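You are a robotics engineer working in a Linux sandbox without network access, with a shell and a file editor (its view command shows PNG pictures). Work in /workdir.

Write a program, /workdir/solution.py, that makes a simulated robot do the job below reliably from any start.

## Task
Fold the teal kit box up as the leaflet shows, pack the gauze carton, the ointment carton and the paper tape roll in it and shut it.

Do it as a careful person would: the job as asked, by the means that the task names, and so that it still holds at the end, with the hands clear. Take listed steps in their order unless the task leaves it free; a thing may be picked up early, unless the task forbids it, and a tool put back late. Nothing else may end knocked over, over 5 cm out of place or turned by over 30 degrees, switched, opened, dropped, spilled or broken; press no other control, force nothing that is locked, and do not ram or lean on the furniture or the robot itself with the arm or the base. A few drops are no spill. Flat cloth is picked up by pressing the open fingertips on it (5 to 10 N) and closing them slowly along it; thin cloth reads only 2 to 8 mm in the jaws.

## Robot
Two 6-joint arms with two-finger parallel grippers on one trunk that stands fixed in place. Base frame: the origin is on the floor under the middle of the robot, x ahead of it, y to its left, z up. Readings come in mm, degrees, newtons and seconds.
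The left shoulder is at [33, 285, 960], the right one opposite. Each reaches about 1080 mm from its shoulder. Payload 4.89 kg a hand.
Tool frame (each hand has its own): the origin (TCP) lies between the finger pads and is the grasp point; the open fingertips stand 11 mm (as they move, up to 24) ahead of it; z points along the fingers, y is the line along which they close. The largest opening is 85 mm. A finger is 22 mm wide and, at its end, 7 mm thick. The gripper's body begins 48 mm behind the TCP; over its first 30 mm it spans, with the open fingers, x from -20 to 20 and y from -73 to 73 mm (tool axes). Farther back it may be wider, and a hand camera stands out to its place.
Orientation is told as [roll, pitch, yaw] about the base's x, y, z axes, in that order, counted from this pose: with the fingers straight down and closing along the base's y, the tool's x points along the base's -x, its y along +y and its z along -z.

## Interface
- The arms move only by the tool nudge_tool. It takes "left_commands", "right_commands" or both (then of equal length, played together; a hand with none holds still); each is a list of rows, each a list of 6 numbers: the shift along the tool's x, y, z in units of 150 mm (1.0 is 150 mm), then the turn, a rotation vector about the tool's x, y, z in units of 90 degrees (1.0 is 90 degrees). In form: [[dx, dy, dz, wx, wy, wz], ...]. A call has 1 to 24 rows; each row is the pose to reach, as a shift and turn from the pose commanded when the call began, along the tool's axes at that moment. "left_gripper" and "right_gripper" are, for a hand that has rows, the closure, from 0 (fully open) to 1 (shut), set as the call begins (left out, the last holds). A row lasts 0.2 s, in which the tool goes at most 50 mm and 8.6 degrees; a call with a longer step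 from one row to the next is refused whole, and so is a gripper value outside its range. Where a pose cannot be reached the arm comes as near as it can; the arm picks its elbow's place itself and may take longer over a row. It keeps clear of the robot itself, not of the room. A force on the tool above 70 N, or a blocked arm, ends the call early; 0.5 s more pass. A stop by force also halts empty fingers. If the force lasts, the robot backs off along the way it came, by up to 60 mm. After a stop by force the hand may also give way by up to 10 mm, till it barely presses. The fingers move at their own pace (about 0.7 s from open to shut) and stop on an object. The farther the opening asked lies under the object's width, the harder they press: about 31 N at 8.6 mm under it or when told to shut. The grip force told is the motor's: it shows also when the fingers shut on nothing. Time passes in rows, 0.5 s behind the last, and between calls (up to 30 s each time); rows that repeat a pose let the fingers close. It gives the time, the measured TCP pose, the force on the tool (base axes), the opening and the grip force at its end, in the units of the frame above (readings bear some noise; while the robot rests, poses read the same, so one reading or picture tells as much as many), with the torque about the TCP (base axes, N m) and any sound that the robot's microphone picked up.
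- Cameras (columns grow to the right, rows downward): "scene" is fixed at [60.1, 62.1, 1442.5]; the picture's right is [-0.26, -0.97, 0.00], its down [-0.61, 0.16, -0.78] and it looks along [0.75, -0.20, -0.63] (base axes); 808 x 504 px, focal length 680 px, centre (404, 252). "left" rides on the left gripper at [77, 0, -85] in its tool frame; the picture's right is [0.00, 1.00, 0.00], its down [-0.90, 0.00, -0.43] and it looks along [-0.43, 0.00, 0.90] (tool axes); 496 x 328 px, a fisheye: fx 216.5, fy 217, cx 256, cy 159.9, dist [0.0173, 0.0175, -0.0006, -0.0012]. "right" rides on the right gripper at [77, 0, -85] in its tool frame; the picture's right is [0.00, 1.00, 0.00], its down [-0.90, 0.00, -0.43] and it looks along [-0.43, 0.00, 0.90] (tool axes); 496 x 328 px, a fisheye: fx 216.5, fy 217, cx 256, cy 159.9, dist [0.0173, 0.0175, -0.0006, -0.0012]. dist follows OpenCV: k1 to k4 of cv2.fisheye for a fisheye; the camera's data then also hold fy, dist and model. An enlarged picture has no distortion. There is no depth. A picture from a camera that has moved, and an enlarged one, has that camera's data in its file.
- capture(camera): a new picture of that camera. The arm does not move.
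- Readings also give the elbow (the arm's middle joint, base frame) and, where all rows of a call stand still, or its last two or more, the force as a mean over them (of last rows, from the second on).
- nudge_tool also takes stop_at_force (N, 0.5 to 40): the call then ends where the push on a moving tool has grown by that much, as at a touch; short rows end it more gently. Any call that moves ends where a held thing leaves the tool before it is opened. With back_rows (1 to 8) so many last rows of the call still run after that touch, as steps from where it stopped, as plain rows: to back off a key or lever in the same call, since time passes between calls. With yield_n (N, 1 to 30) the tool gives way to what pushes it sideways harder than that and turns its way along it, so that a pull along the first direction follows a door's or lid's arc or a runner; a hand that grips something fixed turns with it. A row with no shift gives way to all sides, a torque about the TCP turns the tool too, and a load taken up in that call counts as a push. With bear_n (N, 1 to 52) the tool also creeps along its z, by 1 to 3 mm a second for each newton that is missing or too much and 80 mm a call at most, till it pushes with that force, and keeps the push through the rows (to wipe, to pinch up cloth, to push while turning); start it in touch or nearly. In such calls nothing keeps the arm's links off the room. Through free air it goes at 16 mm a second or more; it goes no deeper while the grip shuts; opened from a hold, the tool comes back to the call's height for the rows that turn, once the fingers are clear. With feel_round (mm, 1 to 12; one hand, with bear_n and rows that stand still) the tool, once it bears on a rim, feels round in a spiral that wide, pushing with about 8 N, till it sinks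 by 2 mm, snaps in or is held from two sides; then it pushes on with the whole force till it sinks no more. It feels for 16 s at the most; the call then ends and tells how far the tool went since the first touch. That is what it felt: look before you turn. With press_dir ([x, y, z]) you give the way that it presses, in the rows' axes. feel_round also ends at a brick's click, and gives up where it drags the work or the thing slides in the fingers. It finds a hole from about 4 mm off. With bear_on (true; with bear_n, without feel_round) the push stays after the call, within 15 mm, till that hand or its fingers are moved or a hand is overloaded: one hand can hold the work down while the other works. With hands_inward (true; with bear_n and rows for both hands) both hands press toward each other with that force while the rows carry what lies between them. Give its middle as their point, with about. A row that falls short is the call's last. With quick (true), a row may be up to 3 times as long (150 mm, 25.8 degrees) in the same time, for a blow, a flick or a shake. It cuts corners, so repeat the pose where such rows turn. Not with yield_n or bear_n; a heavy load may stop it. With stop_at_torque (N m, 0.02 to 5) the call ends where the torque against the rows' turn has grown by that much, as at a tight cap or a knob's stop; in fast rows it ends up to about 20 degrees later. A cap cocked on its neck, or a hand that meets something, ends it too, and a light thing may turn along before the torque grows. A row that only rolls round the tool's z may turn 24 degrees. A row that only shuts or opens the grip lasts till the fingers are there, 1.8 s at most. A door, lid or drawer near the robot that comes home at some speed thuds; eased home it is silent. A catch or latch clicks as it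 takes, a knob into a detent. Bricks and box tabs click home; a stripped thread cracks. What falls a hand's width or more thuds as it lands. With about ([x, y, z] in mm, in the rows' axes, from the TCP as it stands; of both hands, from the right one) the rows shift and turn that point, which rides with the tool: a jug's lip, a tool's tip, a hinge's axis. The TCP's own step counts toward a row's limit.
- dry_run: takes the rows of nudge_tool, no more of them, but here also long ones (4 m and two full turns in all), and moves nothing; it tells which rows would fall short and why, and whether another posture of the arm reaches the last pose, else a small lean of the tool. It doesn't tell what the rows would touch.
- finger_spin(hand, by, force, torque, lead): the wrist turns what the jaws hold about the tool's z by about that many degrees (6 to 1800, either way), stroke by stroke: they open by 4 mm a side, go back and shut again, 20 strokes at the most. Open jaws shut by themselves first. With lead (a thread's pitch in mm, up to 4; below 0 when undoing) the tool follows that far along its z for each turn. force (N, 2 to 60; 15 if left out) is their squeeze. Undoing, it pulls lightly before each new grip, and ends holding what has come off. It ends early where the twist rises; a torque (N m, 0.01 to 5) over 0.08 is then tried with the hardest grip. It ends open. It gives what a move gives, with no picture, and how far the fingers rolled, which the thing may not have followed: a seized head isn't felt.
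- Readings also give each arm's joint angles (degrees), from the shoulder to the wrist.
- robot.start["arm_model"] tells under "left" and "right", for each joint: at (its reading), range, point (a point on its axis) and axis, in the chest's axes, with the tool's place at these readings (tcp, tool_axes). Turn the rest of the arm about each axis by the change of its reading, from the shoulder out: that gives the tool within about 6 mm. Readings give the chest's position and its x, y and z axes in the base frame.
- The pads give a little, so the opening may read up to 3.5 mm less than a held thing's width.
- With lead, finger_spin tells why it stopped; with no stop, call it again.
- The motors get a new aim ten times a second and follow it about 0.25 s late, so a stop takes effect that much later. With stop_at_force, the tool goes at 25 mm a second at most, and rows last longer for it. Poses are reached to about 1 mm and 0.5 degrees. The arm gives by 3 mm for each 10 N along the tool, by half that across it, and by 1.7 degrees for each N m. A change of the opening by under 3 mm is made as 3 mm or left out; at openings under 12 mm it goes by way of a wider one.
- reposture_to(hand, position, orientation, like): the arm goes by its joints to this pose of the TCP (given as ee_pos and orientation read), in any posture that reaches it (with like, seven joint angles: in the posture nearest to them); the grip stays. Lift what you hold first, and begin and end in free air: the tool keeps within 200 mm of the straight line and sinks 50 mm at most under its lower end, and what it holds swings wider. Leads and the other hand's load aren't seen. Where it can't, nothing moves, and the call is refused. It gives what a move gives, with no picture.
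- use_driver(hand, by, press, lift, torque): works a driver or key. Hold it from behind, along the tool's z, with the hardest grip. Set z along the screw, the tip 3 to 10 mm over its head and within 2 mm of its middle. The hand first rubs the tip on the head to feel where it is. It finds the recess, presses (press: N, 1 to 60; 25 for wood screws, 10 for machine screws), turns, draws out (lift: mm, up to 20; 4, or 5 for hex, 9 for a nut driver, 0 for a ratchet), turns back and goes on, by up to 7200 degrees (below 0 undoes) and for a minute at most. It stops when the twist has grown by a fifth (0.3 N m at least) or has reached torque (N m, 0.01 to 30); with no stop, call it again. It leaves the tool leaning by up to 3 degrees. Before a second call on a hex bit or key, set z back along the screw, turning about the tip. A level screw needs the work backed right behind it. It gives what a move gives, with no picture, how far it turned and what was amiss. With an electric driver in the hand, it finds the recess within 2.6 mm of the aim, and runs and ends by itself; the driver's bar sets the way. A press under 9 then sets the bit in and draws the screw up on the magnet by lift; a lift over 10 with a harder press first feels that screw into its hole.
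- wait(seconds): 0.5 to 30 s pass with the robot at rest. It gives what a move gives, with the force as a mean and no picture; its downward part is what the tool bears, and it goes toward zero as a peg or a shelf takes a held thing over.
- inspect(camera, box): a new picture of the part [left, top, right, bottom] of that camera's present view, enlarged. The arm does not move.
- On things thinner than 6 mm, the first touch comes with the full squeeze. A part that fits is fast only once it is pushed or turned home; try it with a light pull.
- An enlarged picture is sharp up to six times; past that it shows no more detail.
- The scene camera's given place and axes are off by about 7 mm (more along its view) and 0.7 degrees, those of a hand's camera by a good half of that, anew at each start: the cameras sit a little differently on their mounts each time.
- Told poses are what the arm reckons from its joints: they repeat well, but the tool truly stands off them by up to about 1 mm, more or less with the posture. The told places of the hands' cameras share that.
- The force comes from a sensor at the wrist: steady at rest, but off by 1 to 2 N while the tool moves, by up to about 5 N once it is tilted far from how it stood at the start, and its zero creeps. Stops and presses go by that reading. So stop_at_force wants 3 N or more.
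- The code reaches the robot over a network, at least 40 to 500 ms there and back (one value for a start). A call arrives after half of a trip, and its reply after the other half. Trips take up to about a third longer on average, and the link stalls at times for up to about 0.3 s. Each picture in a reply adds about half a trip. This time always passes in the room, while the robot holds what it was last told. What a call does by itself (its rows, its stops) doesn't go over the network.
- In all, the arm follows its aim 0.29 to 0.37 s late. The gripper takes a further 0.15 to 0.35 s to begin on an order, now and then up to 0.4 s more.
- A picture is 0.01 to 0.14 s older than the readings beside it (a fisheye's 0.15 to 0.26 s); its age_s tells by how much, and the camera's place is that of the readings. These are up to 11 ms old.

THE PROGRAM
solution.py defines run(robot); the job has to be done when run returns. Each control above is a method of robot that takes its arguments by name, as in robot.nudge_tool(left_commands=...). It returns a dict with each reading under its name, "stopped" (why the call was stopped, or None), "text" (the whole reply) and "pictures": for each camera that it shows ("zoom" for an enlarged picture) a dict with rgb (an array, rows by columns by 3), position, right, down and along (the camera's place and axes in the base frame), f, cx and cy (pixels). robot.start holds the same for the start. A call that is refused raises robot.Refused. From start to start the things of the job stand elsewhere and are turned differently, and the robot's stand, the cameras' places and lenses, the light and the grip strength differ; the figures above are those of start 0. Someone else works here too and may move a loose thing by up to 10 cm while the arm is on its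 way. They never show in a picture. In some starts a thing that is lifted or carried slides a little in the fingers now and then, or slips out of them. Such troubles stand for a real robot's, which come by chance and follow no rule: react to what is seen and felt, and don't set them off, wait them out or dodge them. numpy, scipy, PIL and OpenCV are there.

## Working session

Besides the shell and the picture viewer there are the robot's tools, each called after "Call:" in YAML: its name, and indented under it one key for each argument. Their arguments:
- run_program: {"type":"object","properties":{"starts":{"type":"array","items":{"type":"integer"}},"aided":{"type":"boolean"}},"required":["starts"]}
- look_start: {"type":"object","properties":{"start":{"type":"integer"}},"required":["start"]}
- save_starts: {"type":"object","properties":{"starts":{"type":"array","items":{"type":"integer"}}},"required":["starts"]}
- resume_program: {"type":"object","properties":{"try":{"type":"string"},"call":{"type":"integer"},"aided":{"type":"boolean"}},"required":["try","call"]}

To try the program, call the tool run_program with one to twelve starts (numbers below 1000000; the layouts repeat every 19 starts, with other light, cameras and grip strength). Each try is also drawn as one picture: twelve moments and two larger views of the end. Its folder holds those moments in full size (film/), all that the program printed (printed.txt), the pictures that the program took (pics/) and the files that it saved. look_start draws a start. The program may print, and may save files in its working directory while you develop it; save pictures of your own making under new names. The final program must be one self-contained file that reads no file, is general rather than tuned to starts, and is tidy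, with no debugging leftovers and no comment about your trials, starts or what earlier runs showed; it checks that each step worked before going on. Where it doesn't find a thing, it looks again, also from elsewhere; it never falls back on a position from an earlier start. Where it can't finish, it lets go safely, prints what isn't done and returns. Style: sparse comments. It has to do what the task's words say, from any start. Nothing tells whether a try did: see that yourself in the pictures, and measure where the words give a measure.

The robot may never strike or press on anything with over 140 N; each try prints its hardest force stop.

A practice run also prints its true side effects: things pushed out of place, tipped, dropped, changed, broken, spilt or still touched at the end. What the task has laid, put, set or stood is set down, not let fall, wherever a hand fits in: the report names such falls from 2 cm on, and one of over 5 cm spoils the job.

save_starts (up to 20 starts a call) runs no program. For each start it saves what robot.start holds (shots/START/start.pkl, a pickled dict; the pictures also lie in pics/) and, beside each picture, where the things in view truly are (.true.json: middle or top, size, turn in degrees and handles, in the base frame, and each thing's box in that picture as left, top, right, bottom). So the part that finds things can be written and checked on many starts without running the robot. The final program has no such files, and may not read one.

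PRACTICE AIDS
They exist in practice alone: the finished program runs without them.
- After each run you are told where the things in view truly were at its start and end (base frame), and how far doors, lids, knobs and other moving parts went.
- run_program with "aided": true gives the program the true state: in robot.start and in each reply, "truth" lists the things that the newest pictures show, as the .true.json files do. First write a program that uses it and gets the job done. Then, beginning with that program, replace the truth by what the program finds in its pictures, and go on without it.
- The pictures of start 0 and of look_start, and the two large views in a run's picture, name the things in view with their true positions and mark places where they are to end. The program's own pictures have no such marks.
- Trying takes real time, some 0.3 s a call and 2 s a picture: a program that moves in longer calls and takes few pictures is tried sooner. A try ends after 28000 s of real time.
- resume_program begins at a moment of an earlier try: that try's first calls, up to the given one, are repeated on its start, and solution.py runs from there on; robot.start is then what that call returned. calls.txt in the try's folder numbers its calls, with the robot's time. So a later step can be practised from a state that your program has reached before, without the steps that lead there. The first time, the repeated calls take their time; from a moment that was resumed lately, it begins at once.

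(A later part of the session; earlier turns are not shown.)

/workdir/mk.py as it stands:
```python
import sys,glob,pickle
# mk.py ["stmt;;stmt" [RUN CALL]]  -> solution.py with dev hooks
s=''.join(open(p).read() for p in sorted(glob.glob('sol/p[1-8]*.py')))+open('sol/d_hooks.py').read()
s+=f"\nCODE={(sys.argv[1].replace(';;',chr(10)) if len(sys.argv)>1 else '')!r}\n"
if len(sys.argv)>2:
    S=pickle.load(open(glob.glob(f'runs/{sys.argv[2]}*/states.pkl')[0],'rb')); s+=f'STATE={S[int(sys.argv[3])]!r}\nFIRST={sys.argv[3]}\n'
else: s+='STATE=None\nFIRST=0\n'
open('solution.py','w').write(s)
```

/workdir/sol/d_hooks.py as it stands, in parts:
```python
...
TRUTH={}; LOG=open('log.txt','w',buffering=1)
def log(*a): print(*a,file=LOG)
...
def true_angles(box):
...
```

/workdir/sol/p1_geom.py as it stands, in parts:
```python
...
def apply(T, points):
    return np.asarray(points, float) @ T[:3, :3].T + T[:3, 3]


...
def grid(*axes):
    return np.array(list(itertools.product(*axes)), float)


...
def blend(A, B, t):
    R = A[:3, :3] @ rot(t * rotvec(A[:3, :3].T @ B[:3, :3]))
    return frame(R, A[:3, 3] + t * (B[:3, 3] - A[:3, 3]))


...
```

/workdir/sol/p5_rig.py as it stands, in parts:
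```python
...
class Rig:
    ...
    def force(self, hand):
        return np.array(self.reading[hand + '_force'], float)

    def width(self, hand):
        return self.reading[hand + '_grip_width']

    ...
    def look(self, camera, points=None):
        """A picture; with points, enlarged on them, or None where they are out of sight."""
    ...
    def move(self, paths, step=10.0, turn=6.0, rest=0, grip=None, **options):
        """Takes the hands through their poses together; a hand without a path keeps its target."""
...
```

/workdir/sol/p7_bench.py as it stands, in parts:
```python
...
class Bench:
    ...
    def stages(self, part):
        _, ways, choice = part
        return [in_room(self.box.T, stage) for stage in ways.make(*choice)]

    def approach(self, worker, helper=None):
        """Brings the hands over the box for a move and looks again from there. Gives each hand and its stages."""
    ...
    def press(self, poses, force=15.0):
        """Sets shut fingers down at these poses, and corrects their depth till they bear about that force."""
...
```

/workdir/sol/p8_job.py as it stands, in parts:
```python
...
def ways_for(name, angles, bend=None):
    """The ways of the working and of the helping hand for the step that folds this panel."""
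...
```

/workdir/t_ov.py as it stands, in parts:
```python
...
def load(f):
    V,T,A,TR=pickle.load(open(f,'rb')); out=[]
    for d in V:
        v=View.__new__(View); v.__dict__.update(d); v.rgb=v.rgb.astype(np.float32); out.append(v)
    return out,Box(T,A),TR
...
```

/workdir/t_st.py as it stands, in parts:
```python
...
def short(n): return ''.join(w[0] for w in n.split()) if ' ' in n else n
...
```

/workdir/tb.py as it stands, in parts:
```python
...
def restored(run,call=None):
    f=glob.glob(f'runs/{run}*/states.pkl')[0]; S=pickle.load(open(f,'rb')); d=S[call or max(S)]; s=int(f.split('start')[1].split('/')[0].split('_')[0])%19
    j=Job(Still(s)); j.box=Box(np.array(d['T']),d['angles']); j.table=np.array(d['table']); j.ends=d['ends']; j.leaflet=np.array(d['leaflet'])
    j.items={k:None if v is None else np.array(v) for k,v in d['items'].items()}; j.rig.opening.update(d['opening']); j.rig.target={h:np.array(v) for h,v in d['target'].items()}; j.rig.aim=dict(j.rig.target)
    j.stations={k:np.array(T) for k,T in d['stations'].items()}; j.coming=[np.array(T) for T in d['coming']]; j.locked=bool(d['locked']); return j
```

```bash
cd /workdir && cat exp/e6.py; cat mont.py; cat t_st.py t_why.py t_ov.py
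```

```text
def run(robot):
    b=Bot(robot); f=Frame(b,(658,-90),-132)
    b.take(robot.wait(seconds=5))
    b.go(left=fr_pose(f,(-135,60),30,0),hold=2); b.cmd['left']=b.pose('left'); f.see((0,-60,30),130)
    def G(y,z,lean,w=40,off=None): return f.W((0,y,z),ori(180,0,-lean),off or (0,0,21))
    R=ori(180,0,0); sg=np.sign(R[1,1])
    def Pt(p,lean): return G(p[0],p[1],lean,off=(0,sg*27,21))
    def S(t): f.rep(t,(0,0,24)); print('   w',b.last['left_grip_width'],b.last['left_grip_force'],[l for l in b.last['text'].split('\n') if 'sound' in l or 'click' in l]); f.see((0,-60,30),130)
    b.go(left=Pt((-140,45),35),lg=1-40/85)
    path=[Pt((-74-1.4-r*np.cos(np.radians(t)),1.4+r*np.sin(np.radians(t))),35) for t,r in zip(range(45,91,9),np.linspace(70,90,6))]
    b.go(left=path); S('up')
    def P(be,r=34):
        a=np.radians(be); e=np.array([np.sin(a),np.cos(a)]); n=np.array([-np.cos(a),np.sin(a)])
        h=np.array([-74,49.4])+7*np.array([np.sin(a*.7),np.cos(a*.7)])
        return Pt(h+r*e+1.4*n,float(np.interp(be,[0,80],[35,0])))
    b.go(left=[P(t) for t in range(0,81,8)]); S(80)
    for z in (48,40,30,20,8):
        b.go(left=G(-58.5,z,0),step=4); S(z)
    for w in (28,18,0):
        b.go(left=G(-58.5-(40-max(w,10))*0.41,7,0),lg=1-w/85,step=2,hold=3); S(w)
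    b.take(robot.wait(seconds=2))
    b.go(left=G(-68,7,0),lg=1-30/85,hold=3); b.go(left=G(-68,90,0)); S('off')
import sys,cv2,glob,numpy as np
# usage: mont.py run cols width idx...   (idx of files in pics/, or 'f' for film)
run=glob.glob(f'runs/{sys.argv[1]}*')[0]; cols=int(sys.argv[2]); w=int(sys.argv[3]); sel=sys.argv[4:]
fs=sorted(glob.glob(run+'/pics/*.png'))
if sel and sel[0]=='f': fs=sorted(glob.glob(run+'/film/*.png')); sel=sel[1:]
elif sel and sel[0] in('zoom','left','right','scene'): fs=[f for f in fs if sel[0] in f.split('/')[-1]]; sel=sel[1:]
if sel:
    out=[]
    for s in sel:
        out+= fs[slice(*[int(x) if x else None for x in s.split(':')])] if ':' in s else [fs[int(s)]]
    fs=out
I=[]
for f in fs:
    im=cv2.imread(f); im=cv2.resize(im,(w,int(w*.63)),interpolation=cv2.INTER_AREA)
    im=(255*(im/255.)**0.7).astype(np.uint8)
    cv2.putText(im,f.split('/')[-1][:-4],(4,14),0,.5,(0,255,255),1); I.append(im)
while len(I)%cols: I.append(I[0]*0)
cv2.imwrite('/tmp/a.png',np.vstack([np.hstack(I[k:k+cols]) for k in range(0,len(I),cols)]))
exec(open('t_plan.py').read().split("def steps")[0])
def job(s):
    B,t,e,L,items=room(s); j=Job(Still(s)); j.table,j.ends,j.leaflet,j.items=t,e,L,items; j.box=Box(B); j.box=j.box.mirrored() if B[:3,0]@t[:3,0]<0 else j.box; return j
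def moves():
    A=Box(np.eye(4)).angles; M={}
    for n in TRAY_STEPS+LID_STEPS+('lid',):
        M[n]=ways_for(n,A); A=after(n,A)
    return M
def short(n): return ''.join(w[0] for w in n.split()) if ' ' in n else n
if __name__=='__main__':
  M=moves()
  only=os.environ.get('ONLY')
  for s in map(int,sys.argv[1:]):
    j=job(s); d=j.direction(j.box.T); print(s,f'at {j.along(j.box.T):.0f} d{d:.0f} ends',np.round(j.ends),'edge',j.table[:2,3].round(),round(heading(j.table[:3,1])))
    places=np.arange(round(j.ends[0]+100,-1),j.ends[1]-100,40.); print('     ',*[f'{u:4.0f}' for u in places])
    for n,m in M.items():
        if only and short(n) not in only.split(): continue
        r=[choose(j.station(u,d if n in TRAY_STEPS or os.environ.get('KEEP') else 1),j.walls()[:4],*m,keep=40) for u in places]
        print(f'{short(n):5}',*[f"{c[0]:3.0f}{c[1][0]}" if c[1] else '   -' for c in r])
exec(open('t_st.py').read().split("if __name__")[0] if False else open('t_st.py').read().rsplit("if __name__",1)[0])
M=moves(); N={short(n):n for n in M}
for a in sys.argv[1:]:
    s,n,*us=a.split(':'); j=job(int(s)); walls=j.walls()[:4]; name=N[n]; d=j.direction(j.box.T) if name in TRAY_STEPS else 1; print(a,'leaflet',apply(np.linalg.inv(j.table),j.leaflet[:3,3]).round())
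    for u in map(float,us):
        T=j.station(u,d); out=[]
        for w in M[name]:
            for h in HANDS:
                c,ch,_,_=w.rated(h,T,walls,300); P=in_room(T,w.paths); q=joints(h,P); sl=np.minimum(q-JOINT_LOW,JOINT_HIGH-q).min(1); k=sl.min(1).argmax(); ok=sl.min(1)>0
                o=f'{h[0]} {len(ch)}/{ok.sum()} '
                if ch: o+=f'{c[0]:.0f}{[round(float(v)) for v in ch[0]]}'
                elif ok.any():
                    arm=Posture(h,P[ok],w.opening); o+=f'own{arm.own_room().min(1).max():.0f} walls{[round(arm.room([b]).min(1).max()) for b in walls]}'
                else: o+=f'q{sl[k].argmin()+1}:{sl[k].min():.0f}'
                out.append(o)
        c=choose(T,walls,*M[name]); print(f'{u:5.0f}',' | '.join(out),'=>',round(c[0]),c[1],*[[round(float(v)) for v in x] for x in c[2:] if x])
exec(open('tb.py').read())
def load(f):
    V,T,A,TR=pickle.load(open(f,'rb')); out=[]
    for d in V:
        v=View.__new__(View); v.__dict__.update(d); v.rgb=v.rgb.astype(np.float32); out.append(v)
    return out,Box(T,A),TR
def overlay(box,v,k=2):
    im=cv2.resize(255*(np.clip(v.rgb,0,255)/255)**.7,None,fx=k,fy=k,interpolation=cv2.INTER_CUBIC).astype(np.float32)
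    m=cv2.resize(v.clear.astype(np.uint8),im.shape[1::-1],interpolation=cv2.INTER_NEAREST)==0; im[m]=im[m]*.7+[40,0,40]
    panels,flat,px,n=outline(box,v)
    if len(panels):
        size=np.median(np.linalg.norm(placed(box,panels,flat)-v.eye(),axis=1))/v.focal[0]
        f=np.isfinite(teal_ends(v,px,n,max(1.5/size,1.5)))
        for p,ok in zip(px,f): cv2.circle(im,tuple(((p+.5)*k).astype(int)),3,(255,255,0) if ok else (255,0,0),-1)
        cv2.putText(im,f'{v.camera} {f.sum()}/{len(f)}',(10,40),0,1.3,(255,255,255),2)
    return im
if __name__=='__main__':
    I=[]
    for a in sys.argv[2:]:
        V,b,TR=load(glob.glob(f'runs/{sys.argv[1]}*/v{a}.pkl')[0]); b=fit_box(b,V,reaches=(10,6,3,2,1.5))[0]
        I+=[overlay(b,v) for v in V]
    sheet(I,3,620)
```

```bash
cd /workdir && sed -n 228,260p runs/036_start1/calls.txt | cut -c1-260; ls runs/036_start1/pics | sed -n 1,400p | tr '\n' ' ' | cut -c1-1500; grep -n "roll_over" -A12 runs/036_start4/log.txt | head -50 | cut -c1-180;  grep -n "roll_over" -A8 runs/036_start12/log.txt | head -30 | cut -c1-180; grep -n "roll_over" -B6 -A8 runs/03[2-5]_start0/log.txt | head -50 | cut -c1-180
```

```text
228 653.7 s inspect
229 660.6 s nudge_tool
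230 666.5 s nudge_tool
231 669.0 s nudge_tool
232 674.9 s nudge_tool
233 676.7 s nudge_tool
234 678.8 s nudge_tool
235 679.2 s inspect
236 679.9 s capture
237 680.5 s inspect
238 683.3 s nudge_tool
239 685.8 s nudge_tool
240 687.7 s nudge_tool
241 689.5 s nudge_tool
242 692.0 s nudge_tool
243 697.9 s nudge_tool
244 701.9 s nudge_tool
245 706.7 s nudge_tool
246 709.0 s nudge_tool
247 711.3 s nudge_tool
248 713.3 s nudge_tool
249 715.2 s nudge_tool
250 719.3 s nudge_tool
251 721.4 s nudge_tool
252 727.1 s nudge_tool
253 732.8 s nudge_tool
254 733.2 s inspect
255 733.8 s inspect
256 734.5 s inspect
257 736.8 s nudge_tool
258 739.3 s nudge_tool
259 741.2 s nudge_tool
260 743.1 s nudge_tool
000_left.json 000_left.png 000_right.json 000_right.png 000_scene.json 000_scene.png 009_left.json 009_left.png 011_left.json 011_left.png 014_left.json 014_left.png 018_left.json 018_left.png 024_right.json 024_right.png 027_right.json 027_right.png 031_right.json 031_right.png 035_right.json 035_right.png 038_scene.json 038_scene.png 039_zoom.json 039_zoom.png 046_zoom.json 046_zoom.png 048_zoom.json 048_zoom.png 049_zoom.json 049_zoom.png 053_zoom.json 053_zoom.png 054_left.json 054_left.png 055_zoom.json 055_zoom.png 072_zoom.json 072_zoom.png 073_left.json 073_left.png 074_zoom.json 074_zoom.png 079_zoom.json 079_zoom.png 080_left.json 080_left.png 082_right.json 082_right.png 088_zoom.json 088_zoom.png 089_left.json 089_left.png 090_right.json 090_right.png 093_zoom.json 093_zoom.png 094_left.json 094_left.png 095_right.json 095_right.png 102_zoom.json 102_zoom.png 103_left.json 103_left.png 105_right.json 105_right.png 112_zoom.json 112_zoom.png 113_zoom.json 113_zoom.png 114_right.json 114_right.png 126_zoom.json 126_zoom.png 127_zoom.json 127_zoom.png 128_right.json 128_right.png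 138_zoom.json 138_zoom.png 139_zoom.json 139_zoom.png 140_right.json 140_right.png 154_zoom.json 154_zoom.png 155_zoom.json 155_zoom.png 156_right.json 156_right.png 162_zoom.json 162_zoom.png 163_zoom.json 163_zoom.png 164_right.json 164_right.png 177_zoom.json 177_zoom.png 179_zoom.json 179_zoom.png 180_right.json 180_right.png 184_zoom.json 184_zoom.png 185_left.json 185_left.png 186_zoom
66:#296 roll_over
67-   plan l[0,0] r[0,42,3,240,0,30]
68- 306 see -46,-34,1.2 err [ 0.4 -0.3] 0.4 0.92/476 sd0.2
69-  STOP 316 stopped in row 5 (left hand): the held thing left the tool; the comman
70-  STOP 318 stopped in row 3 (left hand): the held thing left the tool; the comman
71-  STOP 319 stopped in row 3 (left hand): the held thing left the tool; the comman
72-  STOP 321 stopped in row 16 (left hand): the held thing left the tool; the comma
73-   plan l[0,-70,51,0,0,0]
74- 328 see -48,-33,1.0 err [2.2 0.7] 0.3 0.81/515 sd0.2 front=90(52) top=83(57) inner=97(35)
75-   plan l[-45,-70,51,0,0,0]
76- 337 see -48,-31,1.0 err [1.7 1.2] 0.3 0.82/582 sd0.2 front=90(50) top=83(57) inner=97(35) nfe=90(95)
77-   plan l[20,-70,51,0,0,0]
78- 347 see -48,-30,0.9 err [1.7 0.4] 0.2 0.81/460 sd0.2 front=90(50) top=83(57) inner=97(35) nfe=90(95)
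--
87:#390 roll_over
88-   plan l[0,0] r[0,42,3,240,0,30]
89- 397 see -45,-34,0.3 err [1.  0.2] 0.6 0.78/625 sd0.2 top=125(57) inner=81(35) nfe=66(95) ffe=49(90)
90-   plan l[0,-70,51,0,0,0]
91- 414 see -47,-30,0.1 err [-24.6  26.8] -0.7 0.43/515 sd0.7 front=90(40) top=83(45) inner=97(27)
92- 427 see1 -45,-30,0.7 err [-25.8  25.2] -0.1 0.39/964 sd1.1 front=90(40) top=91(45) inner=97(27) nbe=57(96) ffe=74(90) fbe=58(97)
93- 441 see2 -46,7,0.6 err [ 1.3 -0.2] -0.2 0.84/1017 sd0.2 front=99(40) top=107(45) inner=105(27)
94: TROUBLE 441 Failed the box has moved in persist roll_over approach
95- 444 see -47,7,0.3 err [1.9 0.7] -0.5 0.85/632 sd0.2 front=100(40) top=108(45) inner=106(27)
96-#444 drag
97-   plan l[0,0,3,120,0,-15] r[0,232,3,0,0,0]
98- 449 see -47,7,0.2 err [2.2 0.5] -0.5 0.86/477 sd0.2 front=101(40) top=107(45) inner=105(27)
99- 457 see -46,-34,0.2 err [1.3 0.6] -0.6 0.85/491 sd0.2 front=101(41) top=107(45) inner=105(27)
100:#457 roll_over
101-   plan l[0,0] r[0,42,3,240,0,30]
102- 465 see -46,-34,0.4 err [0.8 0.6] -0.4 0.84/507 sd0.2 front=102(41) top=107(45) inner=105(27)
103-   plan l[0,-70,51,0,0,0]
104- 483 see -45,-31,0.4 err [-25.4  25.9] -0.3 0.37/464 sd1.1 front=90(40) top=83(45) inner=97(28) nfe=90(95)
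105- 496 see1 -45,6,0.5 err [0.9 0.4] -0.3 0.75/928 sd0.2 front=72(40) top=67(45) inner=81(28)
106: TROUBLE 496 Failed the box has moved in persist roll_over approach
107- 499 see -46,5,0.3 err [1.6 1.4] -0.5 0.90/591 sd0.3 front=70(40) top=67(45) inner=81(28)
108-#499 drag
109-   plan l[0,-40,3,0,0,0] r[0,232,3,0,0,0]
110- 504 see -46,6,0.4 err [1.4 0.3] -0.4 0.80/533 sd0.2 front=70(40) top=67(45) inner=81(28)
111- 512 see -46,-35,0.1 err [1.4 0.2] 0.3 0.81/518 sd0.2 front=70(40) top=67(45) inner=81(28)
112:#512 roll_over
113-   plan l[0,0] r[0,42,3,240,0,30]
114- 520 see -45,-36,0.3 err [0.6 0.7] 0.6 0.81/472 sd0.2 front=70(40) top=67(45) inner=81(28)
115-   plan l[0,-70,51,0,0,0]
116- 538 see -47,-32,0.2 err [-24.2  26.9] -0.6 0.43/517 sd0.8 front=89(40) top=83(45) inner=97(27)
117- 551 see1 -45,-32,0.7 err [-26.   25.8] -0.1 0.40/920 sd1.2 front=90(40) top=91(45) inner=89(27) nbe=57(96) fbe=73(97)
118- 565 see2 -46,-34,0.7 err [-26.9  27.5] -0.1 0.50/1250 sd0.2 front=130(40) top=91(45) inner=97(27) nfe=130(95) nbe=57(96) ffe=130(90) fbe=89(97)
119: TROUBLE 565 Failed the box was not found again in persist roll_over approach locate
120- 568 see -47,-32,0.3 err [-24.4  26.9] -0.5 0.40/655 sd1.1 front=89(40) top=83(45) inner=97(27)
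121- 582 see1 -46,5,0.5 err [0.9 0.6] -0.2 0.83/1100 sd0.2 front=74(40) top=59(45) inner=97(27) nfe=82(95)
122-#582 drag
64:#262 roll_over
65-   plan r[0,0] l[0,42,3,300,0,30]
66- 269 see -44,-55,1.1 err [-0.6  0.2] 0.1 0.97/364 sd0.3
67-  STOP 277 stopped in row 6 (right hand): the held thing left the tool; the comma
68-   plan l[0,-70,51,0,0,0]
69- 287 see -45,-54,0.9 err [0.7 0.6] -0.1 0.94/613 sd0.2 top=83(78)
70-   289 heard: click, click
71-#290 carry
72-   plan l[0,0]grep: runs/03[2-5]_start0/log.txt: No such file or directory
```

```bash
cd /workdir && cat > /tmp/code.txt <<'EOF'
rig=j.rig
def S(t):
    rig.look('scene',apply(j.box.T,grid((-95,95),(-130,0),(0,90))))
    rig.look(helper,apply(j.box.T,grid((-95,95),(-100,-30),(0,70))))
    A=true_angles(j.box); L=np.linalg.inv(j.box.T); tb=TRUTH['teal kit box']
    log(t,robot.n,{short(k):round(v) for k,v in A.items() if k in('front','top','inner','near side','far side','near front ear','far front ear')},'tcp',apply(L,rig.pose(worker)[:3,3]),'F',rig.force(worker)@j.box.T[:3,:3],'w',rig.width(worker),rig.reading[worker+'_grip_force'],'box',apply(L,tb['centre']))
worker, (_, over, down, pinch, out), helper, stages = j.approach(*ways_for('inner', j.box.angles))
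j.press({helper: stages[1][0]})
rig.move({worker: over[0]}, step=18, rest=1)
rig.move({worker: over[:7]}, step=6); S('up')
rig.move({worker: over[7:11]}, step=6); S('30')
rig.move({worker: over[11:14]}, step=6); S('60')
rig.move({worker: over[14:]}, step=6); S('80')
for t in (0,.25,.5,.75,1):
    rig.move({worker: blend(down[0],down[1],t)}, step=4, rest=1); S(f'd{t}')
for pose, opening in zip(pinch, (28, 18, 0)):
    rig.move({worker: pose}, step=2, rest=3, grip={worker: opening}); S(f'p{opening}')
EOF
python mk.py "$(cat /tmp/code.txt)" 036_start1 228
```

```text
Traceback (most recent call last):
  File "/workdir/mk.py", line 6, in <module>
    S=pickle.load(open(glob.glob(f'runs/{sys.argv[2]}*/states.pkl')[0],'rb')); s+=f'STATE={S[int(sys.argv[3])]!r}\nFIRST={sys.argv[3]}\n'
                                                                                           ~^^^^^^^^^^^^^^^^^^
KeyError: 228
```

Call:
resume_program:
  try: "036_start1"
  call: 228
  aided: true

```text
start 1: the program ran to its end; ended at 684 s after 13 calls; force stops 0; side effects: none; picture: runs/037_start1/film.png
truly, at the start (base frame, mm): teal kit box middle [726.0, -142.0, 741.0], turned 52.0 degrees; gauze carton middle [911.0, -460.0, 751.0], turned 143.0 degrees; teal kit box inside top [725.0, -141.0, 743.0], turned 52.0 degrees; ointment carton middle [1048.0, -430.0, 750.0], turned -166.0 degrees; paper tape roll middle [417.0, 70.0, 749.0], turned 71.0 degrees; teal kit box lid flap middle [507.0, 32.0, 741.0], turned to 0.0 degrees (shut 90.0, open 0.0); teal kit box right lid wing middle [639.0, 61.0, 741.0], turned to 0.0 degrees (shut 90.0, open 0.0); teal kit box lid middle [576.0, -23.0, 741.0], turned to 0.0 degrees (shut 90.0, open 0.0); teal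 kit box back wall middle [649.0, -81.0, 741.0], turned to -0.0 degrees (shut 90.0, open 0.0); teal kit box left lid wing middle [509.0, -104.0, 741.0], turned to 0.0 degrees (shut 90.0, open 0.0); teal kit box right back ear middle [721.0, 9.0, 741.0], turned to 0.0 degrees (shut 90.0, open 0.0); teal kit box left front ear middle [733.0, -294.0, 741.0], turned to -0.0 degrees (shut 90.0, open 0.0); teal kit box left back ear middle [578.0, -172.0, 741.0], turned to 0.0 degrees (shut 90.0, open 0.0); teal kit box left side middle [655.0, -232.0, 741.0], turned to 0.0 degrees (shut 90.0, open 0.0); teal kit box right side middle [798.0, -51.0, 741.0], turned to 0.0 degrees (shut 90.0, open 0.0); leaflet middle [952.0, 31.0, 873.0], turned -45.0 degrees
truly, at the end (base frame, mm): teal kit box middle [583.0, -168.0, 741.0], turned 45.0 degrees; gauze carton middle [911.0, -460.0, 751.0], turned 143.0 degrees; teal kit box inside top [582.0, -167.0, 743.0], turned 45.0 degrees; ointment carton middle [1048.0, -430.0, 750.0], turned -166.0 degrees; paper tape roll middle [551.0, 250.0, 749.0], turned -63.0 degrees; teal kit box left front ear middle [585.0, -263.0, 769.0], turned to 95.7 degrees (shut 90.0, open 0.0); teal kit box left side middle [517.0, -236.0, 765.0], turned to 82.5 degrees (shut 90.0, open 0.0); teal kit box left back ear middle [487.0, -169.0, 769.0], turned to 95.7 degrees (shut 90.0, open 0.0); teal kit box front wall middle [648.0, -232.0, 759.0], turned to 45.2 degrees (shut 90.0, open 0.0); teal kit box wall top middle [662.0, -246.0, 778.0], turned to 0.0 degrees (shut 90.0, open 0.0); teal kit box right front ear middle [680.0, -170.0, 770.0], turned to 91.2 degrees (shut 90.0, open 0.0); teal kit box inner wall middle [675.0, -259.0, 797.0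], turned to -0.0 degrees (shut 90.0, open 0.0); teal kit box right back ear middle [583.0, -71.0, 770.0], turned to 94.3 degrees (shut 90.0, open 0.0); teal kit box right side middle [650.0, -100.0, 765.0], turned to 80.0 degrees (shut 90.0, open 0.0); teal kit box back wall middle [513.0, -99.0, 742.0], turned to 0.0 degrees (shut 90.0, open 0.0); teal kit box lid middle [447.0, -34.0, 742.0], turned to -0.0 degrees (shut 90.0, open 0.0)
truly, parts that move: teal kit box lid flap turns from 90 (shut) to 0 (open) degrees: 0 at the start, 0 to 0 on the way, 0 at the end; teal kit box right lid wing turns from 90 (shut) to 0 (open) degrees: 0 at the start, 0 to 0.1 on the way, 0.1 at the end; teal kit box lid turns from 90 (shut) to 0 (open) degrees: 0 at the start, 0 to 0 on the way, -0 at the end; teal kit box back wall turns from 90 (shut) to 0 (open) degrees: -0 at the start, -0 to -0 on the way, 0 at the end; teal kit box left lid wing turns from 90 (shut) to 0 (open) degrees: 0 at the start, 0 to 0 on the way, 0 at the end; teal kit box right back ear turns from 90 (shut) to 0 (open) degrees: 0 at the start, -23.3 to 158.2 on the way, 94.3 at the end; teal kit box left front ear turns from 90 (shut) to 0 (open) degrees: -0 at the start, -35.2 to 160.2 on the way, 95.7 at the end; teal kit box left back ear turns from 90 (shut) to 0 (open) degrees: 0 at the start, -35.1 to 160.7 on the way, 95.7 at the end
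Stopped: the flat box was not found. Not done: finding the things, folding the far side panel, folding the near side panel, folding the far front ear panel, folding the near front ear panel, folding the far back ear panel, folding the near back ear panel, folding the front panel, folding the inner panel, folding the back panel, folding the far wing panel, folding the near wing panel, folding the flap panel, packing the gauze carton, packing the ointment carton, packing the paper tape roll, shutting the box.
```

```bash
cd /workdir && sed -i "s#glob.glob(f'runs/{sys.argv\[2\]}\*/states.pkl')\[0\]#sorted(glob.glob(f'runs/{sys.argv[2]}*/states.pkl'))[0]#" mk.py && sed -i "s#glob.glob(f'runs/{run}\*/states.pkl')\[0\]#sorted(glob.glob(f'runs/{run}*/states.pkl'))[0]#" tb.py && sed -i "s#glob.glob(f'runs/{sys.argv\[1\]}\*')\[0\]#sorted(glob.glob(f'runs/{sys.argv[1]}*'))[0]#" mont.py && sed -i "s#glob.glob(f'runs/{sys.argv\[1\]}\*/v{a}.pkl')\[0\]#sorted(glob.glob(f'runs/{sys.argv[1]}*/v{a}.pkl'))[0]#" t_ov.py && python -c "print(sorted(['runs/036_start12/states.pkl','runs/036_start1/states.pkl']))"
cat > t_hist.py <<'EOF'
import pickle,glob,sys
import numpy as np
K=['left side','right side','left front ear','right front ear','left back ear','right back ear','front wall','wall top','inner wall','back wall','lid']
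for run in sys.argv[1:]:
    run,*lim=run.split(':'); lo,hi=(map(int,lim) if lim else (0,9999)); print(run,K); last=None
    for f in sorted(glob.glob(f'runs/{run}/v*.pkl'),key=lambda f:int(f.split('/v')[1][:-4])):
        n=int(f.split('/v')[1][:-4])
        if not lo<=n<=hi: continue
        V,T,A,TR=pickle.load(open(f,'rb'))
        r=[round(TR.get('teal kit box '+k,{}).get('now',-99)) for k in K]
        if r!=last: print(n,*[f'{v:4d}' for v in r])
        last=r
EOF
python t_hist.py 036_start1:90:260 036_start4:90:330 036_start12:90:300 032_start0:0:300
```

```text
['runs/036_start1/states.pkl', 'runs/036_start12/states.pkl']
036_start1 ['left side', 'right side', 'left front ear', 'right front ear', 'left back ear', 'right back ear', 'front wall', 'wall top', 'inner wall', 'back wall', 'lid']
101    0   86    0  -10    0  -10    0    0    0    0    0
125   88   86  -17  -10  -17  -10    0    0    0    0    0
146   88   79  -17   91  -17  -10    0    0    0    0    0
168   83   79   96   91  -17  -10    0    0    0    0    0
189   83   80   96   91  -17   94    0    0    0    0    0
209   83   80   96   91   96   94    0    0    0    0    0
228   82   80   96   91   96   94   45    0    0    0    0
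256   88   86   89   88   95   94   52   57   35    0    0
036_start4 ['left side', 'right side', 'left front ear', 'right front ear', 'left back ear', 'right back ear', 'front wall', 'wall top', 'inner wall', 'back wall', 'lid']
96    0    0    0    0    0    0    0    0    0    0    0
127   85    0   -8    0   -8    0    0    0    0    0    0
160   91    0  -29    0  -29    0    0    0    0    0    0
181   91   88  -29  -16  -29  -16    0    0    0    0    0
199   86   88   90  -16  -29  -16    0    0    0    0    0
221   86   82   90   95  -29  -16    0    0    0    0    0
241   86   82   90   95   98  -16    0    0    0    0    0
264   86   79   90   95   97   97    0    0    0    0    0
296   86   79   90   95   97   97   44    0    0    0    0
328   91   88   90   88   97   97   52   57   35    0    0
036_start12 ['left side', 'right side', 'left front ear', 'right front ear', 'left back ear', 'right back ear', 'front wall', 'wall top', 'inner wall', 'back wall', 'lid']
91    0    0    0    0    0    0    0    0    0    0    0
103   84    0   -1    0   -1    0    0    0    0    0    0
140   88    0  -15    0  -15    0    0    0    0    0    0
159   88   88  -15  -17  -15  -17    0    0    0    0    0
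180   84   88   90  -17  -15  -17    0    0    0    0    0
201   84   82   90   97  -15  -17    0    0    0    0    0
221   83   82   90   97   94  -17    0    0    0    0    0
244   83   82   90   97   94   96    0    0    0    0    0
262   83   82   90   97   94   96   42    0    0    0    0
287   89   90   90   90   94   96   90   78  101    0    0
294   89   89   90   90   94   96   89   84   95    0    0
032_start0 ['left side', 'right side', 'left front ear', 'right front ear', 'left back ear', 'right back ear', 'front wall', 'wall top', 'inner wall', 'back wall', 'lid']
```

```bash
cd /workdir && python mk.py "$(cat /tmp/code.txt)" 036_start1 228 && tail -c 300 solution.py
```

```text
6345, 0.26788, 0.0, 579.72111], [0.26788, -0.96345, 0.0, -179.29247], [0.0, 0.0, -1.0, 854.60231], [0.0, 0.0, 0.0, 1.0]], 'right': [[-0.26837, -0.84375, 0.46483, 543.59348], [-0.42188, 0.53674, 0.73071, -362.87372], [-0.86603, -0.0, -0.5, 854.60231], [0.0, 0.0, 0.0, 1.0]]}, 'locked': 0.0}
FIRST=228
```

Call:
resume_program:
  try: "036_start1"
  call: 228
  aided: true

```text
start 1: the program ran to its end; ended at 745 s after 56 calls; force stops 0; side effects: w kit is still touched; w kit front is still touched; w kit inner is still touched; picture: runs/038_start1/film.png
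truly, at the start (base frame, mm): teal kit box middle [726.0, -142.0, 741.0], turned 52.0 degrees; gauze carton middle [911.0, -460.0, 751.0], turned 143.0 degrees; teal kit box inside top [725.0, -141.0, 743.0], turned 52.0 degrees; ointment carton middle [1048.0, -430.0, 750.0], turned -166.0 degrees; paper tape roll middle [417.0, 70.0, 749.0], turned 71.0 degrees; teal kit box lid flap middle [507.0, 32.0, 741.0], turned to 0.0 degrees (shut 90.0, open 0.0); teal kit box right lid wing middle [639.0, 61.0, 741.0], turned to 0.0 degrees (shut 90.0, open 0.0); teal kit box lid middle [576.0, -23.0, 741.0], turned to 0.0 degrees (shut 90.0, open 0.0); teal kit box back wall middle [649.0, -81.0, 741.0], turned to -0.0 degrees (shut 90.0, open 0.0); teal kit box left lid wing middle [509.0, -104.0, 741.0], turned to 0.0 degrees (shut 90.0, open 0.0); teal kit box right back ear middle [721.0, 9.0, 741.0], turned to 0.0 degrees (shut 90.0, open 0.0); teal kit box left front ear middle [733.0, -294.0, 741.0], turned to -0.0 degrees (shut 90.0, open 0.0); teal kit box left back ear middle [578.0, -172.0, 741.0], turned to 0.0 degrees (shut 90.0, open 0.0); teal kit box left side middle [655.0, -232.0, 741.0], turned to 0.0 degrees (shut 90.0, open 0.0); teal kit box right side middle [798.0, -51.0, 741.0], turned to 0.0 degrees (shut 90.0, open 0.0); leaflet middle [952.0, 31.0, 873.0], turned -45.0 degrees
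truly, at the end (base frame, mm): teal kit box middle [590.0, -174.0, 741.0], turned 45.0 degrees; gauze carton middle [911.0, -460.0, 751.0], turned 143.0 degrees; teal kit box inside top [588.0, -173.0, 743.0], turned 45.0 degrees; ointment carton middle [1048.0, -430.0, 750.0], turned -166.0 degrees; teal kit box inner wall middle [632.0, -216.0, 767.0], turned to 62.0 degrees (shut 90.0, open 0.0); teal kit box front wall middle [643.0, -227.0, 766.0], turned to 88.7 degrees (shut 90.0, open 0.0); teal kit box wall top middle [641.0, -224.0, 789.0], turned to 96.9 degrees (shut 90.0, open 0.0); teal kit box back wall middle [520.0, -105.0, 742.0], turned to 0.0 degrees (shut 90.0, open 0.0); teal kit box left front ear middle [597.0, -268.0, 765.0], turned to 89.6 degrees (shut 90.0, open 0.0); teal kit box right front ear middle [684.0, -180.0, 765.0], turned to 89.5 degrees (shut 90.0, open 0.0); teal kit box left back ear middle [496.0, -172.0, 765.0], turned to 95.6 degrees (shut 90.0, open 0.0); teal kit box right back ear middle [586.0, -80.0, 765.0], turned to 94.2 degrees (shut 90.0, open 0.0); teal kit box left side middle [526.0, -239.0, 766.0], turned to 91.1 degrees (shut 90.0, open 0.0); teal kit box right side middle [654.0, -109.0, 766.0], turned to 90.1 degrees (shut 90.0, open 0.0); teal kit box lid middle [453.0, -40.0, 742.0], turned to -0.0 degrees (shut 90.0, open 0.0); teal kit box left lid wing middle [377.0, -113.0, 742.0], turned to 0.0 degrees (shut 90.0, open 0.0)
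truly, parts that move: teal kit box lid flap turns from 90 (shut) to 0 (open) degrees: 0 at the start, 0 to 0 on the way, 0 at the end; teal kit box right lid wing turns from 90 (shut) to 0 (open) degrees: 0 at the start, 0 to 0 on the way, 0 at the end; teal kit box lid turns from 90 (shut) to 0 (open) degrees: 0 at the start, 0 to 0 on the way, -0 at the end; teal kit box back wall turns from 90 (shut) to 0 (open) degrees: -0 at the start, -0 to -0 on the way, 0 at the end; teal kit box left lid wing turns from 90 (shut) to 0 (open) degrees: 0 at the start, 0 to 0 on the way, 0 at the end; teal kit box right back ear turns from 90 (shut) to 0 (open) degrees: 0 at the start, 0 to 94.3 on the way, 94.2 at the end; teal kit box left front ear turns from 90 (shut) to 0 (open) degrees: -0 at the start, -0 to 116.8 on the way, 89.6 at the end; teal kit box left back ear turns from 90 (shut) to 0 (open) degrees: 0 at the start, 0 to 95.7 on the way, 95.6 at the end
```

```bash
cd /workdir && cat runs/038_start1/log.txt | cut -c1-220; python mont.py 038_start1 4 480 -24: 
```

```text
   plan r[0,0] l[0,42,3,300,0,30]
 239 see -47,-38,0.5 err [ 0.2 -0.6] 0.4 0.93/497 sd0.2
up 247 {'front': 88, 'top': 4, 'inner': 3, 'ns': 82, 'nfe': 96, 'fs': 80, 'ffe': 91} tcp [   0.4 -109.6   93.3] F [-0.6 -3.  -1.4] w 39.6 0.0 box [-0.3 -0.9  1.4]
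30 250 {'front': 93, 'top': 12, 'inner': 10, 'ns': 82, 'nfe': 112, 'fs': 80, 'ffe': 105} tcp [  0.4 -89.   97. ] F [-1.3 -3.8  1. ] w 40.0 0.0 box [-0.3 -0.9  1.4]
60 253 {'front': 93, 'top': 34, 'inner': 13, 'ns': 82, 'nfe': 116, 'fs': 80, 'ffe': 108} tcp [  0.3 -70.1  92.2] F [-0.1 -1.3  5.3] w 41.2 0.6 box [-0.3 -0.9  1.4]
80 256 {'front': 93, 'top': 55, 'inner': 13, 'ns': 82, 'nfe': 114, 'fs': 80, 'ffe': 108} tcp [  0.  -61.5  84.6] F [ 1.1 -0.9  4.8] w 41.2 0.3 box [-0.3 -0.9  1.4]
d0 259 {'front': 91, 'top': 78, 'inner': 12, 'ns': 87, 'nfe': 110, 'fs': 87, 'ffe': 110} tcp [  0.  -57.7  71.9] F [-0.9  0.3  5.8] w 42.0 1.2 box [-0.3 -0.9  1.4]
d0.25 262 {'front': 91, 'top': 87, 'inner': 13, 'ns': 92, 'nfe': 108, 'fs': 92, 'ffe': 108} tcp [  0.1 -55.9  64.1] F [ 0.9  4.9 11.3] w 44.0 4.4 box [-0.3 -0.9  1.4]
d0.5 265 {'front': 88, 'top': 84, 'inner': 25, 'ns': 92, 'nfe': 103, 'fs': 92, 'ffe': 103} tcp [ -0.2 -55.5  57.9] F [ 1.6  7.4 20.8] w 48.4 14.8 box [-0.3 -0.9  1.4]
  STOP 266 stopped in row 4 (right hand): the held thing left the tool; the comma
  STOP 267 stopped in row 2 (right hand): the held thing left the tool; the comma
d0.75 270 {'front': 89, 'top': 98, 'inner': 48, 'ns': 91, 'nfe': 91, 'fs': 90, 'ffe': 90} tcp [ -0.3 -58.1  40.9] F [1.4 1.7 5.5] w 43.5 2.8 box [-0.3 -0.9  1.4]
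  STOP 271 stopped in row 4 (right hand): the held thing left the tool; the comma
d1 274 {'front': 89, 'top': 98, 'inner': 60, 'ns': 91, 'nfe': 90, 'fs': 90, 'ffe': 90} tcp [ -0.4 -57.8  30.2] F [0.2 1.8 2.3] w 46.1 7.9 box [-0.3 -0.9  1.4]
p28 277 {'front': 89, 'top': 98, 'inner': 61, 'ns': 91, 'nfe': 90, 'fs': 90, 'ffe': 90} tcp [ -0.2 -60.   30.8] F [-1.3 10.5  6.9] w 45.2 7.4 box [-0.3 -2.3  1.4]
  STOP 278 stopped in row 4 (right hand): the held thing left the tool; the comma
p18 281 {'front': 89, 'top': 97, 'inner': 62, 'ns': 91, 'nfe': 90, 'fs': 90, 'ffe': 90} tcp [ -0.7 -63.3  30.6] F [-0.7 14.9  9.9] w 45.2 10.1 box [-0.2 -5.1  1.4]
p0 284 {'front': 89, 'top': 97, 'inner': 62, 'ns': 91, 'nfe': 90, 'fs': 90, 'ffe': 90} tcp [ -0.4 -66.5  30.2] F [-1.5 13.6  7.6] w 45.6 10.3 box [-0.9 -8.6  1.4]
# 284 end {'front': 89, 'top': 97, 'inner': 62, 'back': 0, 'lid': 0, 'ns': 90, 'nfe': 90, 'nbe': 94, 'fs': 91, 'ffe': 90, 'fbe': 96}
```

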